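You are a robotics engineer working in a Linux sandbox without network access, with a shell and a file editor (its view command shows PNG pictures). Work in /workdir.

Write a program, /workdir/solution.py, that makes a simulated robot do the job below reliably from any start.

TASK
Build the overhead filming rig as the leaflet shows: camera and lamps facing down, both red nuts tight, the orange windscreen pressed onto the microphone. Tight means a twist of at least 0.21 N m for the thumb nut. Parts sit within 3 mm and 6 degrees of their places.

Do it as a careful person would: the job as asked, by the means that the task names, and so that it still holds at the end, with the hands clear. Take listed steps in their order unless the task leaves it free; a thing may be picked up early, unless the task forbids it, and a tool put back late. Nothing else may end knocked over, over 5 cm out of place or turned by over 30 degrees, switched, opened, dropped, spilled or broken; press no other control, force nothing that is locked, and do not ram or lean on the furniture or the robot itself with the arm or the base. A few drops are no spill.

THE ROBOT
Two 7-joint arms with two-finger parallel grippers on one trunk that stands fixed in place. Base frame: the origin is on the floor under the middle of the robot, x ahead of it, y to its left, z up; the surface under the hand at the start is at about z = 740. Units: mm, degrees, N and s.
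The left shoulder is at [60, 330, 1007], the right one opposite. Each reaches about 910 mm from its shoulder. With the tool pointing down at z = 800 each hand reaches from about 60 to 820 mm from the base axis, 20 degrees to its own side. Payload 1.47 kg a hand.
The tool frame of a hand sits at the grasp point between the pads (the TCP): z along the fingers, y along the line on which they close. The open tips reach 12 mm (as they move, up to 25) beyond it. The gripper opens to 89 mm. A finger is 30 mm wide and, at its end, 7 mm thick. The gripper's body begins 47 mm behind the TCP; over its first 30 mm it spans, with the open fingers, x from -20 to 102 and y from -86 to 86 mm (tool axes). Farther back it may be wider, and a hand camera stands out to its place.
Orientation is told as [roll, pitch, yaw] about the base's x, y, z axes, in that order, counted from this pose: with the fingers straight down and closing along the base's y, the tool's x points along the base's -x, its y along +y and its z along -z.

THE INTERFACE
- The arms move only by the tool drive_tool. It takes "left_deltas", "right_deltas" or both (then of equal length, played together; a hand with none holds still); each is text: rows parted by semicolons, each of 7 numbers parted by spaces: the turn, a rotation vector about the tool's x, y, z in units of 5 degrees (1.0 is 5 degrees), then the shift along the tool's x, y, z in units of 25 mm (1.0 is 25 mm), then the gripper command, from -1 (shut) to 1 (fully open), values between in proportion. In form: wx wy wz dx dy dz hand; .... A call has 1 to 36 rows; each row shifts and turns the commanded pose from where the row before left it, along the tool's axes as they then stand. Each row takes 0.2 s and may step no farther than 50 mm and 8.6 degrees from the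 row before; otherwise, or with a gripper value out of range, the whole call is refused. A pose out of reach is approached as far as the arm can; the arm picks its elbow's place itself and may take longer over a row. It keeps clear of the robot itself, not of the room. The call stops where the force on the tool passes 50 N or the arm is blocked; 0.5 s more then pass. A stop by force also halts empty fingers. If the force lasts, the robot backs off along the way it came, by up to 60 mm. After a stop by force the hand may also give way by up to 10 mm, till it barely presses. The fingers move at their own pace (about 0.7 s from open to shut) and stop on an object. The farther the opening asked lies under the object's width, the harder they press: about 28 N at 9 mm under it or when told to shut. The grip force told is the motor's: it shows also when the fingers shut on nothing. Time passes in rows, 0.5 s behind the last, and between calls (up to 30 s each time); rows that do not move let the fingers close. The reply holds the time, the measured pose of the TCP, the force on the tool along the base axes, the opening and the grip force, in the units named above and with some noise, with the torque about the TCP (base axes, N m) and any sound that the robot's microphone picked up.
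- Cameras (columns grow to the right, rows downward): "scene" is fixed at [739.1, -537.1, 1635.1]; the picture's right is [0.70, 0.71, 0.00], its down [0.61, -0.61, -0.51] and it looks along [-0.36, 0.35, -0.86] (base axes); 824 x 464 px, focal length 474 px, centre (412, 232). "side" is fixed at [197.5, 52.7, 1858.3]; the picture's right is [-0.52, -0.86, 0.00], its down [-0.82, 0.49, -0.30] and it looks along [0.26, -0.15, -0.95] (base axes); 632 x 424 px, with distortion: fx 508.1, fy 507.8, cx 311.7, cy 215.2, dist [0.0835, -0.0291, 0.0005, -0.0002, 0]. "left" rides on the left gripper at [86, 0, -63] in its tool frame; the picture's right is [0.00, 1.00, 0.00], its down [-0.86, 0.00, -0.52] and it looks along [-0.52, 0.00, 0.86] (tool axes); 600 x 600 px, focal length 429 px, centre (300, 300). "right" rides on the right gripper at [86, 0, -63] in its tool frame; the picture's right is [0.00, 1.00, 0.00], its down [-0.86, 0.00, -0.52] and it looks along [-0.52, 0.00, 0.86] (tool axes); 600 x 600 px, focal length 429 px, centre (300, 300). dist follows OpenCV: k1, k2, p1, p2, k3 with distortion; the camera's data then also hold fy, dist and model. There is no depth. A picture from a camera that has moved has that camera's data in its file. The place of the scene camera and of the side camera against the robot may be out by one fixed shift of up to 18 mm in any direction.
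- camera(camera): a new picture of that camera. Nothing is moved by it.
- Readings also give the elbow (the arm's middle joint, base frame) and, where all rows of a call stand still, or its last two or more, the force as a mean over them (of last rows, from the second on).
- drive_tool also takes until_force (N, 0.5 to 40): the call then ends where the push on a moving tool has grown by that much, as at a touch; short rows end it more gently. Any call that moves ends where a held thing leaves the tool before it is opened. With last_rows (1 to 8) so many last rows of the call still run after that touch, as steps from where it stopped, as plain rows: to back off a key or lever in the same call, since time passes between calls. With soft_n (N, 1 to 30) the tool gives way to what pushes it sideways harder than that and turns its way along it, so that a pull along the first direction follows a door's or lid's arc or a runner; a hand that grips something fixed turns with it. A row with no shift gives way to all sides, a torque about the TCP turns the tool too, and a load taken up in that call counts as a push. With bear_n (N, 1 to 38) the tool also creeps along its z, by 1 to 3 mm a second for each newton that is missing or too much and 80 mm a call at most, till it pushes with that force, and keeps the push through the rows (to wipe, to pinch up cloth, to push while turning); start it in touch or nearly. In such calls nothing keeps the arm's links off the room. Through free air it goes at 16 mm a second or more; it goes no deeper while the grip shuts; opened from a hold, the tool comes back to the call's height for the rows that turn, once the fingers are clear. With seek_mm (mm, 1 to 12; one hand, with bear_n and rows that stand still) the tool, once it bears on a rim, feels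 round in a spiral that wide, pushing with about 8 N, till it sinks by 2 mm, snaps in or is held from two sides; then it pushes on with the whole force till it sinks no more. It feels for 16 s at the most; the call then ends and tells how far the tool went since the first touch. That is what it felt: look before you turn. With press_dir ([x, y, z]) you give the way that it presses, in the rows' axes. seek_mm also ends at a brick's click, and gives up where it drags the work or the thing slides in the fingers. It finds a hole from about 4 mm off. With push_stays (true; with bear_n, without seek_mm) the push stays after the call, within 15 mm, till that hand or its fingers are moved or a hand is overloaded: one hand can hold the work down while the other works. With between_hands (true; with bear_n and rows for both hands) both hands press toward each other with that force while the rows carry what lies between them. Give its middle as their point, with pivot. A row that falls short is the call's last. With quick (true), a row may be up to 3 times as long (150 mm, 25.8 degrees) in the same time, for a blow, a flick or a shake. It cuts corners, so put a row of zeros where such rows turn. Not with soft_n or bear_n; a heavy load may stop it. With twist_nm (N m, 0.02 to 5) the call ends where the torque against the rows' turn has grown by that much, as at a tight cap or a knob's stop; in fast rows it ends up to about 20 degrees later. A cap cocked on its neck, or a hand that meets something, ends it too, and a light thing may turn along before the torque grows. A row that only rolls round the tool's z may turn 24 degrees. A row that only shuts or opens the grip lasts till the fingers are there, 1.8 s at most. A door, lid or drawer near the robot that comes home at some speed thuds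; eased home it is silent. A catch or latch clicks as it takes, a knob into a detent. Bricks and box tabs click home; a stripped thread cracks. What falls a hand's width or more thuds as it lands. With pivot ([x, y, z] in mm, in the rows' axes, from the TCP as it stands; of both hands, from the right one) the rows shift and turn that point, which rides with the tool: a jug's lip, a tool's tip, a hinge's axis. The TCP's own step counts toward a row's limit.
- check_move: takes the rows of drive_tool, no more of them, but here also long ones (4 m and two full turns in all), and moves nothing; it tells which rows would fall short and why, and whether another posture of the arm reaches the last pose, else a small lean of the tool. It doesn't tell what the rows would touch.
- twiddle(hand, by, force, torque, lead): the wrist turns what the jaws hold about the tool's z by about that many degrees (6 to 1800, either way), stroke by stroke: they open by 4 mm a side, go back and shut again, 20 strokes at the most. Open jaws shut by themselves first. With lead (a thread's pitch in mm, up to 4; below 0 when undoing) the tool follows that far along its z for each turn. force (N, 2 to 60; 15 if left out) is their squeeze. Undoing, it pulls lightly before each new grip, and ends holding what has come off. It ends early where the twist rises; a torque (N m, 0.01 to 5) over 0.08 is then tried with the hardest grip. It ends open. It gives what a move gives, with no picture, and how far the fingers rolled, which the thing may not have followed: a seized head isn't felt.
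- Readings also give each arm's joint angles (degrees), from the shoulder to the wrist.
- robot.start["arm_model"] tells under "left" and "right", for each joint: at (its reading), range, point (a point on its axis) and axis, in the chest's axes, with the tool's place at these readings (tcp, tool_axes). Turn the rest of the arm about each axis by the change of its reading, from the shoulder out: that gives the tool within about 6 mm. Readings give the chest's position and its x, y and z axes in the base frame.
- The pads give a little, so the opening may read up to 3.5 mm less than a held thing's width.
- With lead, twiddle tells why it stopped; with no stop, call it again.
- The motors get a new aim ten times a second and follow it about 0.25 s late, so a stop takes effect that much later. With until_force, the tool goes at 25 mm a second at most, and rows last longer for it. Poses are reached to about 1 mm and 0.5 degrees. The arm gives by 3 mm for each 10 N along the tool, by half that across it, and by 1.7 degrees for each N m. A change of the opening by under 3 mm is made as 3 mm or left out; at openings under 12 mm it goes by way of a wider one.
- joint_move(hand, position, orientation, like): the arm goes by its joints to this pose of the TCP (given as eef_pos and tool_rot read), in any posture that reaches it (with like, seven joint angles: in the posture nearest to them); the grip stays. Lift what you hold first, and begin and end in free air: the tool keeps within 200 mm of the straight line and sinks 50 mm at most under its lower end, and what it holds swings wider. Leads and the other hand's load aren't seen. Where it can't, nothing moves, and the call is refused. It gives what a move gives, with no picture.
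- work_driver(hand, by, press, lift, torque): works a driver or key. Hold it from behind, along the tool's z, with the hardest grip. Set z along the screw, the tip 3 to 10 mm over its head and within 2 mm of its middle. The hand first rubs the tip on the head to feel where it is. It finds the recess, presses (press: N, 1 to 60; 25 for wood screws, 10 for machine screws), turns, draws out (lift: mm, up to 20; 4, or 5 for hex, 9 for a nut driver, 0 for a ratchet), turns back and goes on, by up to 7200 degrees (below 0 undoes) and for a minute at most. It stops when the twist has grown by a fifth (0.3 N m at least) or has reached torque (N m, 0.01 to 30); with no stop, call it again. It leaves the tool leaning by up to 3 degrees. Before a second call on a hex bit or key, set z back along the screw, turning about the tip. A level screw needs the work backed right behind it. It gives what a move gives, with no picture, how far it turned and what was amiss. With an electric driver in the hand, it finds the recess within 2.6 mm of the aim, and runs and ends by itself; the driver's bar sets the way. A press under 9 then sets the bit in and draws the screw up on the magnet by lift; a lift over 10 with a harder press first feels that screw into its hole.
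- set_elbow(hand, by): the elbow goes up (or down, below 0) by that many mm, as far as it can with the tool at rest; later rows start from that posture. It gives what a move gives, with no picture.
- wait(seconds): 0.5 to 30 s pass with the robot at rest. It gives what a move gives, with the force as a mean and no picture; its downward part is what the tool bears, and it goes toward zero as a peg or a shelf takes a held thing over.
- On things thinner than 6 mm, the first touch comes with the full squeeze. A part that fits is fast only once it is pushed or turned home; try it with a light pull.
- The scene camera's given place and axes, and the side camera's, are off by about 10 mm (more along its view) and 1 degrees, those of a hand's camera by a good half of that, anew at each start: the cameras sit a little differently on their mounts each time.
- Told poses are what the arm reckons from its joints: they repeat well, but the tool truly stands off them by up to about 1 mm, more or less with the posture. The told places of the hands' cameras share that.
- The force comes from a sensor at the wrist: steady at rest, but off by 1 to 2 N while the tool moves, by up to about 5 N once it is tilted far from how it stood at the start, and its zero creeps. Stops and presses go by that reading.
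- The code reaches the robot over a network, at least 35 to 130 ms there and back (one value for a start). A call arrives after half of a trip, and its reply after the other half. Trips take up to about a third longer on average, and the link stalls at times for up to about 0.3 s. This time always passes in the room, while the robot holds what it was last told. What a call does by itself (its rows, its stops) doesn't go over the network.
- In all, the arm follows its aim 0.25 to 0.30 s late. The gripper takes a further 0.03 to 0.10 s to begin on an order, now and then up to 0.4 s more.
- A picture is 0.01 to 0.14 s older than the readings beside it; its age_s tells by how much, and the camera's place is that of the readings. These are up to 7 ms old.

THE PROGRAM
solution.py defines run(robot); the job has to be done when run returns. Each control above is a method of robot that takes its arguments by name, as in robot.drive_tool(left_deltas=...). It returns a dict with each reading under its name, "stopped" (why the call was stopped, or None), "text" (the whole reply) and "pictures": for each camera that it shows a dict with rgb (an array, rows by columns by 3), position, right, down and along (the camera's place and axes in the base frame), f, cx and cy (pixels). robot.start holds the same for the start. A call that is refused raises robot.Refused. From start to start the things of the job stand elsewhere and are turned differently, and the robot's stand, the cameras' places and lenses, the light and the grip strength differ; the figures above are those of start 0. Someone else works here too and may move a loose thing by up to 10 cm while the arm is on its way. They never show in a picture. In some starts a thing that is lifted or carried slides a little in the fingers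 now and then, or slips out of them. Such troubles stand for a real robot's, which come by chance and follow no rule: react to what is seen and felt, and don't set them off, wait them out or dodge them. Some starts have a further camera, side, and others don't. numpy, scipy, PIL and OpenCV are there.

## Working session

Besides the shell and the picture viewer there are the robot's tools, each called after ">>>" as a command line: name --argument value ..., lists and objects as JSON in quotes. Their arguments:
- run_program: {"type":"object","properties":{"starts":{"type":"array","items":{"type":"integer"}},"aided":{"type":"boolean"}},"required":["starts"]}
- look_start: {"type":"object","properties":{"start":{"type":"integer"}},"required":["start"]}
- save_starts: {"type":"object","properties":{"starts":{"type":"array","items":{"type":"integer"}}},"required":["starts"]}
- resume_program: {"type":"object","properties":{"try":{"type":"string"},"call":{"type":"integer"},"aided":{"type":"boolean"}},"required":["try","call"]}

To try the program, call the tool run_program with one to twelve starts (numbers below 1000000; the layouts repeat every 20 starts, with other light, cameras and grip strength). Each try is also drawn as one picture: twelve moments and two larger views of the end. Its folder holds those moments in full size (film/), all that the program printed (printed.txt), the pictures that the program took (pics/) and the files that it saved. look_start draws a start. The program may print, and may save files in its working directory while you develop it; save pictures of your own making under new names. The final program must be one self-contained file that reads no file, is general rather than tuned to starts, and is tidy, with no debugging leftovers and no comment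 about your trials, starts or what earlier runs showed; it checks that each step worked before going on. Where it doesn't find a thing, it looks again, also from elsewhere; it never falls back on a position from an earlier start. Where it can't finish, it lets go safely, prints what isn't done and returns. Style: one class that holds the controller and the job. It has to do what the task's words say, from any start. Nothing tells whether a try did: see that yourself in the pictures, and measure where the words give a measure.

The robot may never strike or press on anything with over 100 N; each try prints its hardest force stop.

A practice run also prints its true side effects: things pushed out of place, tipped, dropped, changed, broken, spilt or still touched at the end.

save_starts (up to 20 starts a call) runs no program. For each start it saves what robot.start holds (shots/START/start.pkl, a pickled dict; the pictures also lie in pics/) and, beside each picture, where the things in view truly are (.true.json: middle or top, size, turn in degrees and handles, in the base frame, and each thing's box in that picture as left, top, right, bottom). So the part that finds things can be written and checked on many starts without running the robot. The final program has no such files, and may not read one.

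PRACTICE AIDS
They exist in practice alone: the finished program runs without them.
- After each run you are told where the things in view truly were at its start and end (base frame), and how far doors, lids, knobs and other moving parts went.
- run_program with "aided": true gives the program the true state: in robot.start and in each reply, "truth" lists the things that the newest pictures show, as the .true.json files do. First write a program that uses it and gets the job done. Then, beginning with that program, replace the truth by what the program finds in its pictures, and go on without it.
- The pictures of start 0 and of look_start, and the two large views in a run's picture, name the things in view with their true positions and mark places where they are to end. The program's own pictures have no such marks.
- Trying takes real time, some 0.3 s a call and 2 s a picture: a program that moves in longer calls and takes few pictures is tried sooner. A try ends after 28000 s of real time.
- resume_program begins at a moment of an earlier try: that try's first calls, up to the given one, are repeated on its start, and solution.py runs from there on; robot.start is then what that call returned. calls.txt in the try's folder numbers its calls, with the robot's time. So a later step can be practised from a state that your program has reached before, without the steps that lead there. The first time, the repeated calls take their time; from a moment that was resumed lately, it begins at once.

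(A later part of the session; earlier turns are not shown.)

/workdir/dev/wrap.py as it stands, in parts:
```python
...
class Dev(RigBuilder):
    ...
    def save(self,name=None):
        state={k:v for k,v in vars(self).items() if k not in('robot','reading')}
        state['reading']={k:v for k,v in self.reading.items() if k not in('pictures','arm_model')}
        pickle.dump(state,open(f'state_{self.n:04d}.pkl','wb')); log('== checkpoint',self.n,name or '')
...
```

```bash
cd /workdir && for s in 625 646 797 711 754 668; do echo "== $s: $(ls runs/054_start$s/pics/*.png | xargs -n1 basename | sed 's/_\(.\).*png/\1/' | tr '\n' ' ')"; done
python3 - <<'E'
import numpy as np
# end truth of the last twelve tries: plate (x, y, turn), then the parts
D={
600:((450,-28,-176),dict(bridge=[(453,-53,-176)],post=[(328,-62,-87),(577,-44,-88)],dif=[(523,-49),(383,-57)],lamp=[(522,-49),(383,-58)],cam=[(453,-53,4)],bat=[(453,-53,4)],rec=[(540,48,4)],mic=[(346,35)],wind=[(346,35)],nut=[(328,-62),(577,-44)])),
625:((501,27,-97),dict(bridge=[(525,24,83)],post=[(510,-100,-99),(542,148,-98)],dif=[(534,94),(517,-45)],lamp=[(534,94),(518,-45)],cam=[(525,24,-97)],bat=[(525,25,83)],rec=[(444,130,83)],mic=[(419,-63)],wind=[(419,-63)],nut=[(510,-100),(542,148)])),
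646:((543,-91,1),dict(bridge=[(544,-67,-179)],post=[(418,-68,-1),(668,-65,-91)],dif=[(614,-66),(474,-68)],lamp=[(614,-66),(474,-67)],cam=[(544,-67,-179)],bat=[(544,-66,1)],rec=[(449,-163,1)],mic=[(644,-160)],wind=[(644,-160)],nut=[(418,-68),(668,-65)])),
668:((629,-73,-93),dict(bridge=[(655,-74,-93)],post=[(648,-199,-4),(660,51,-94)],dif=[(659,-3),(652,-144)],lamp=[(659,-4),(652,-144)],cam=[(655,-73,87)],bat=[(655,-73,87)],rec=[(564,26,87)],mic=[(554,-169)],wind=[(554,-169)],nut=[(648,-199),(660,51)])),
690:((624,115,-179),dict(bridge=[(624,90,-179)],post=[(499,87,-180),(749,92,-90)],dif=[(695,93),(555,89)],lamp=[(695,93),(555,89)],cam=[(625,90,1)],bat=[(625,90,1)],rec=[(717,187,1)],mic=[(522,183)],wind=[(522,183)],nut=[(499,87),(749,92)])),
711:((526,63,-89),dict(bridge=[(552,63,-89)],post=[(549,188,-90),(554,-61,-90)],dif=[(553,-6),(550,133)],lamp=[(554,-6),(550,133)],cam=[(552,64,-89)],bat=[(552,63,91)],rec=[(454,157,91)],mic=[(458,-39)],wind=[(458,-39)],nut=[(549,188),(554,-61)])),
732:((585,-38,-94),dict(bridge=[(611,-40,-94)],post=[(601,-165,-6),(620,84,174)],dif=[(617,30),(607,-109)],lamp=[(617,30),(607,-109)],cam=[(611,-40,-94)],bat=[(612,-39,86)],rec=[(523,62,85)],mic=[(508,-133)],wind=[(508,-133)],nut=[(601,-165),(620,84)])),
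754:((443,30,-84),dict(bridge=[(468,32,97)],post=[(454,157,-175),(482,-91,-84)],dif=[(477,-37),(460,102)],lamp=[(477,-37),(461,102)],cam=[(468,33,-83)],bat=[(468,32,97)],rec=[(363,117,96)],mic=[(385,-77)],wind=[(385,-77)],nut=[(454,157),(482,-91)])),
776:((512,66,-86),dict(bridge=[(537,68,94)],post=[(528,193,-87),(546,-57,-177)],dif=[(543,-1),(532,139)],lamp=[(543,-1),(532,139)],cam=[(537,68,-86)],bat=[(538,67,-86)],rec=[(436,156,94)],mic=[(449,-38)],wind=[(448,-38)],nut=[(528,193),(546,-57)])),
797:((591,-108,166),dict(bridge=[(585,-132,166)],post=[(463,-102,164),(706,-163,-15)],dif=[(653,-149),(517,-116)],lamp=[(653,-149),(518,-116)],cam=[(586,-132,-14)],bat=[(585,-132,-13)],rec=[(700,-63,-14)],mic=[(511,-16)],wind=[(511,-16)],nut=[(463,-102),(706,-162)])),
819:((626,-27,-94),dict(bridge=[(651,-28,-94)],post=[(642,-153,-6),(659,96,-95)],dif=[(656,42),(647,-98)],lamp=[(657,42),(648,-98)],cam=[(652,-28,-94)],bat=[(652,-28,85)],rec=[(563,73,85)],mic=[(548,-121)],wind=[(548,-121)],nut=[(642,-153),(659,96)])),
838:((652,74,7),dict(bridge=[(650,99,7)],post=[(525,84,-174),(773,114,-84)],dif=[(720,108),(581,91)],lamp=[(720,109),(581,91)],cam=[(650,99,-173)],bat=[(650,99,7)],rec=[(567,-7,7)],mic=[(760,17)],wind=[(760,17)],nut=[(525,84),(773,115)])),
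}
S=dict(bridge=[(0,25)],post=[(125,25),(-125,25)],dif=[(70,25),(-70,25)],lamp=[(70,25),(-70,25)],cam=[(0,25)],bat=[(0,25)],rec=[(-95,-70)],mic=[(100,-70)],wind=[(100,-70)],nut=[(125,25),(-125,25)])
for s,((x,y,a),P) in D.items():
    c,n=np.cos(np.radians(a)),np.sin(np.radians(a)); R=np.array([[c,n],[-n,c]]); w=(0,'');t=0
    for k,L in P.items():
        for p in L:
            q=R@(np.array(p[:2])-(x,y)); w=max(w,(min(np.linalg.norm(q-o) for o in S[k]),k))
            if len(p)>2: per=90 if k=='post' else 180; t=max(t,abs((p[2]-a+per/2)%per-per/2))
    print(s,'worst offset %.1f mm (%s), worst turn %d deg'%(*w,t))
E
```

```text
== 625: 000l 000r 000s 000s 010l 014l 018l 022l 026l 029l 033l 040r 044r 048r 052r 055r 059r 065l 076l 081l 091l 098r 108r 114r 121r 125r 132l 142l 148l 157l 162l 173l 176l 189l 192l 195l 200l 205l 208l 211l 217l 226l 230l 238l 244l 253l 259l 267l 274l 283l 289l 297l 303l 312l 316l 416l 421l 430l 436l 524l 531r 536r 539r 542r 546r 549r 553r 556r 561r 570r 574r 582r 588r 598r 602r 610r 615r 624r 629r 637r 643r 652r 656r 665r 670r 679r 684r 692r 698r 708r 713r 721r 
== 646: 000l 000r 000s 000s 010l 014l 018l 022l 026l 029l 033l 041r 045r 049r 053r 056r 060r 068l 078l 083l 093l 100r 110r 114r 123r 129r 139r 144r 153r 161l 172l 175l 187l 190l 193l 198l 202l 206l 209l 215l 224l 229l 237l 243l 252l 257l 265l 272l 281l 286l 295l 304r 313r 318r 404r 411l 421l 425l 505l 512r 521r 525r 533r 540r 549r 553r 561r 566r 572r 575r 578r 582r 585r 588r 591r 595r 605r 609r 617r 622r 631r 636r 644r 649r 658r 662r 670r 677r 686r 691r 697r 702r 
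== 797: 000l 000r 000s 000s 010l 014l 018l 022l 027l 031l 034l 041r 045r 049r 053r 056r 060r 068l 078l 082l 091l 100r 110r 115r 124r 132l 142l 147l 156l 161l 171l 176l 185l 191l 201l 206l 215l 222l 231l 237l 246l 254r 264r 268r 372r 380l 389l 394l 477l 483r 492r 496r 505r 510r 519r 523r 529r 535r 540r 549r 553r 561r 567r 576r 584r 587r 590r 594r 598r 602r 605r 611r 620r 625r 641l 645l 648l 651l 655l 665l 670l 678l 684r 693r 697r 704r 709r 715r 724r 729r 738r 
== 711: 000l 000r 000s 000s 010l 014l 018l 022l 026l 029l 033l 040r 044r 048r 052r 055r 059r 065l 076l 081l 091l 098r 108r 114r 123r 130l 140l 146l 155l 160l 170l 174l 183l 189l 199l 203l 212l 218l 227l 233l 241l 247l 256l 262l 342l 349l 363l 366l 369l 374l 377l 380l 386l 391l 400l 404l 488l 494r 503r 508r 516r 521r 531r 537r 545r 550r 559r 564r 572r 577r 586r 591r 600r 606r 615r 619r 628r 634r 643r 648r 656r 
== 754: 000l 000r 000s 000s 010l 014l 018l 022l 026l 029l 033l 040r 044r 048r 052r 055r 059r 065l 076l 081l 091l 098r 108r 114r 123r 130l 140l 145l 154l 160l 170l 173l 182l 188l 197l 201l 210l 215l 225l 230l 239l 248r 257r 261r 357r 366r 375r 381r 482r 488r 502r 505r 508r 512r 515r 519r 522r 526r 536r 541r 549r 554r 563r 569r 577r 582r 591r 595r 604r 609r 618r 623r 631r 640l 649l 653l 661l 667r 676r 682r 690r 
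== 668: 000l 000r 000s 000s 010l 014l 018l 021l 026l 030l 033l 040r 044r 048r 052r 055r 058r 066l 076l 081l 091l 099r 109r 115r 124r 132l 142l 147l 156l 161l 171l 174l 183l 189l 198l 204l 213l 219l 225l 228l 231l 235l 239l 242l 246l 256l 261l 270l 275l 285l 289l 371l 381r 390r 395r 475r 481r 490r 494r 502r 509r 518r 522r 530r 536r 546r 550r 558r 563r 573r 577r 585r 590r 599r 606r 614r 620r 629r 634r 643r 
600 worst offset 1.7 mm (dif), worst turn 2 deg
625 worst offset 1.3 mm (bat), worst turn 2 deg
646 worst offset 1.9 mm (lamp), worst turn 2 deg
668 worst offset 2.0 mm (dif), worst turn 1 deg
690 worst offset 1.9 mm (lamp), worst turn 1 deg
711 worst offset 1.9 mm (lamp), worst turn 1 deg
732 worst offset 2.2 mm (bat), worst turn 2 deg
754 worst offset 1.8 mm (lamp), worst turn 1 deg
776 worst offset 1.6 mm (lamp), worst turn 1 deg
797 worst offset 1.2 mm (lamp), worst turn 2 deg
819 worst offset 2.0 mm (lamp), worst turn 2 deg
838 worst offset 2.3 mm (lamp), worst turn 1 deg
```

View /workdir/runs/054_start625/film.png

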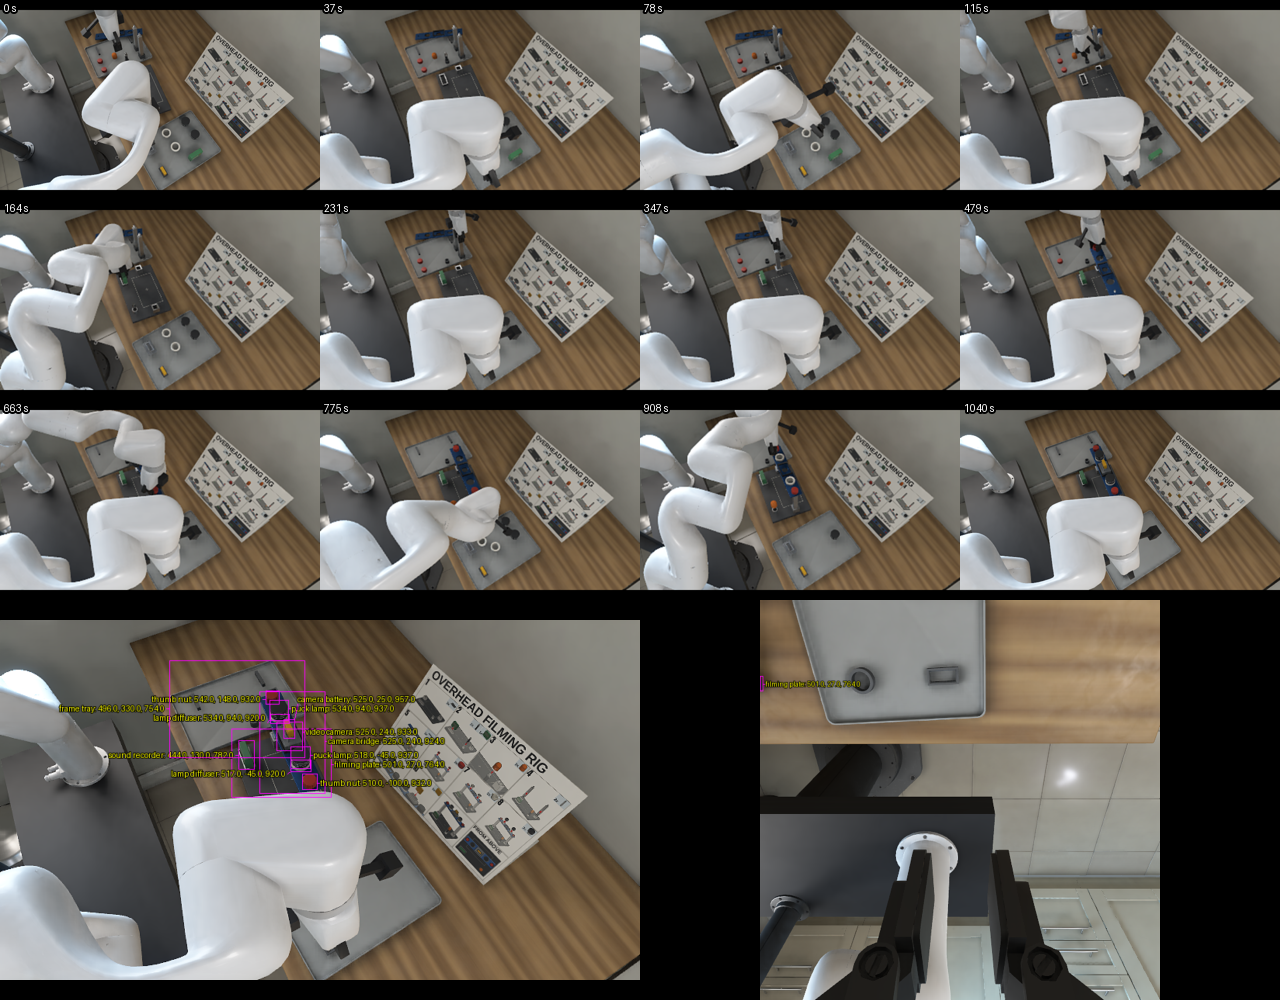

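```bash
cd /workdir && python3 - <<'E'
from PIL import Image, ImageDraw
import glob
rows=[(625,(162,173,176,189,200,211)),(646,(161,172,175,187,198,209)),(797,(567,576,584,594,602,605)),(797,(611,620,625,641,651,665)),(711,(349,363,366,374,386,391)),(754,(488,502,505,512,522,526))]
W=260; im=Image.new('RGB',(W*6,W*len(rows))); d=ImageDraw.Draw(im)
for j,(s,ns) in enumerate(rows):
    for i,n in enumerate(ns):
        f=glob.glob(f'runs/054_start{s}/pics/{n:03d}_*.png')[0]
        im.paste(Image.open(f).convert('RGB').resize((W,W)),(i*W,j*W)); d.text((i*W+3,j*W+3),f'{s}: {f.split("/")[-1]}',fill='yellow')
im.save('v/m054.png')
E
cmp solution.py runs/054_start838/solution.py && echo same; grep -n -i -E "open\(|pickle|truth|print\(|#" solution.py | cut -c1-150; sed -n 1,28p solution.py; grep -n "^class " solution.py
```

```text
same
30:# ---------------------------------------------------------------- geometry
358:# ---------------------------------------------------------------- arms
416:# ---------------------------------------------------------------- vision
840:# ---------------------------------------------------------------- the job
849:# Ways to hold a part: the hand's turn about the part's z, the width there, the fingertips' least height.
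863:# How deep a part goes into its seat, and the push that takes it home.
870:TWIST_FELT = 0.06  # N m at which a nut begins to bear
873:SIDE_ROOM = 335.0  # how far to the side of its tray's middle an arm may go
969:    # ------------------------------------------------------------ moving
1105:    # ------------------------------------------------------------ looking
1326:    # ------------------------------------------------------------ choosing holds
1408:    # ------------------------------------------------------------ handling parts
1494:    # ------------------------------------------------------------ fitting parts
1665:                print(f"Trying again, as {setback}.")
1696:            print("The rig is built.")
1700:            print(f"Stopped, as {setback}. Not fitted: {', '.join(left)}.")
"""Builds the overhead filming rig of the leaflet with both arms.

Every thing is a small set of boxes and cylinders. The same models are fitted
to the edges in the hand cameras' pictures, and keep the hands off the scene.
Poses are 4 x 4 matrices; units are mm, degrees and N.
"""
import contextlib
import itertools
from types import SimpleNamespace as Record

import cv2
import numpy as np
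from scipy.optimize import least_squares
from scipy.spatial import KDTree
from scipy.spatial.transform import Rotation

HANDS = ("left", "right")
SIDE = {"left": 1, "right": -1}
TABLE = 740.0
OPEN = 89.0
CAMERA_TURN = (-31.13, 0, 90)
JOINTS_LOW = np.array([-100, -48, -1, 40, -110, 18, -155])
JOINTS_HIGH = np.array([100, 100, 1, 168, 110, 150, 155])
JOINTS_EASY = np.array([10, 15, 0.1, 25, 30, 15, 70])
SLABS = ("plate", "frame tray", "camera tray", "bridge")
UP = np.array([0.0, 0.0, 1.0])
STANDING = np.array([2.0, 2, 2, 0, 0, 3])

876:class Setback(Exception):
945:class RigBuilder:
```

View /workdir/v/m054.png

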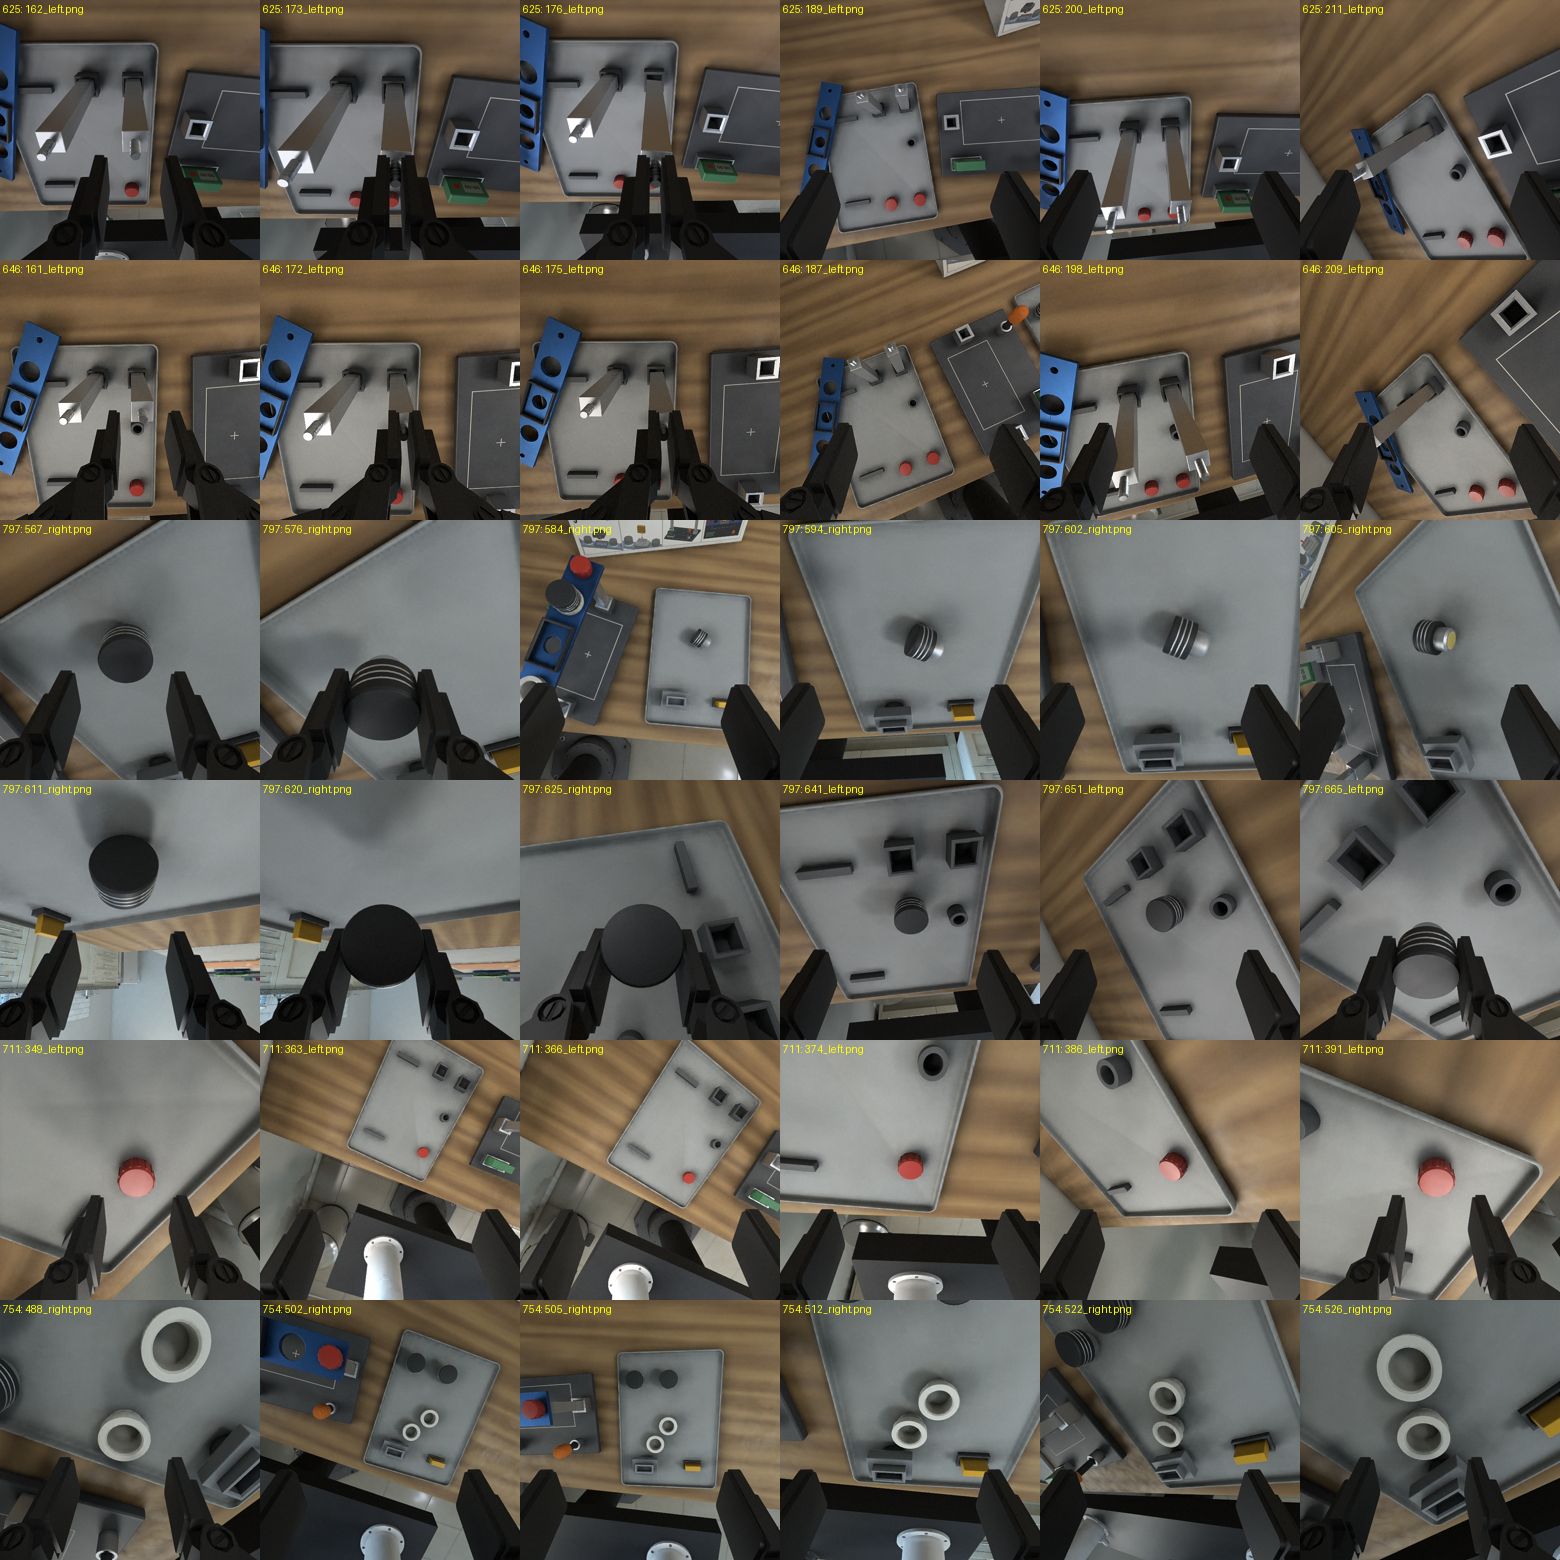

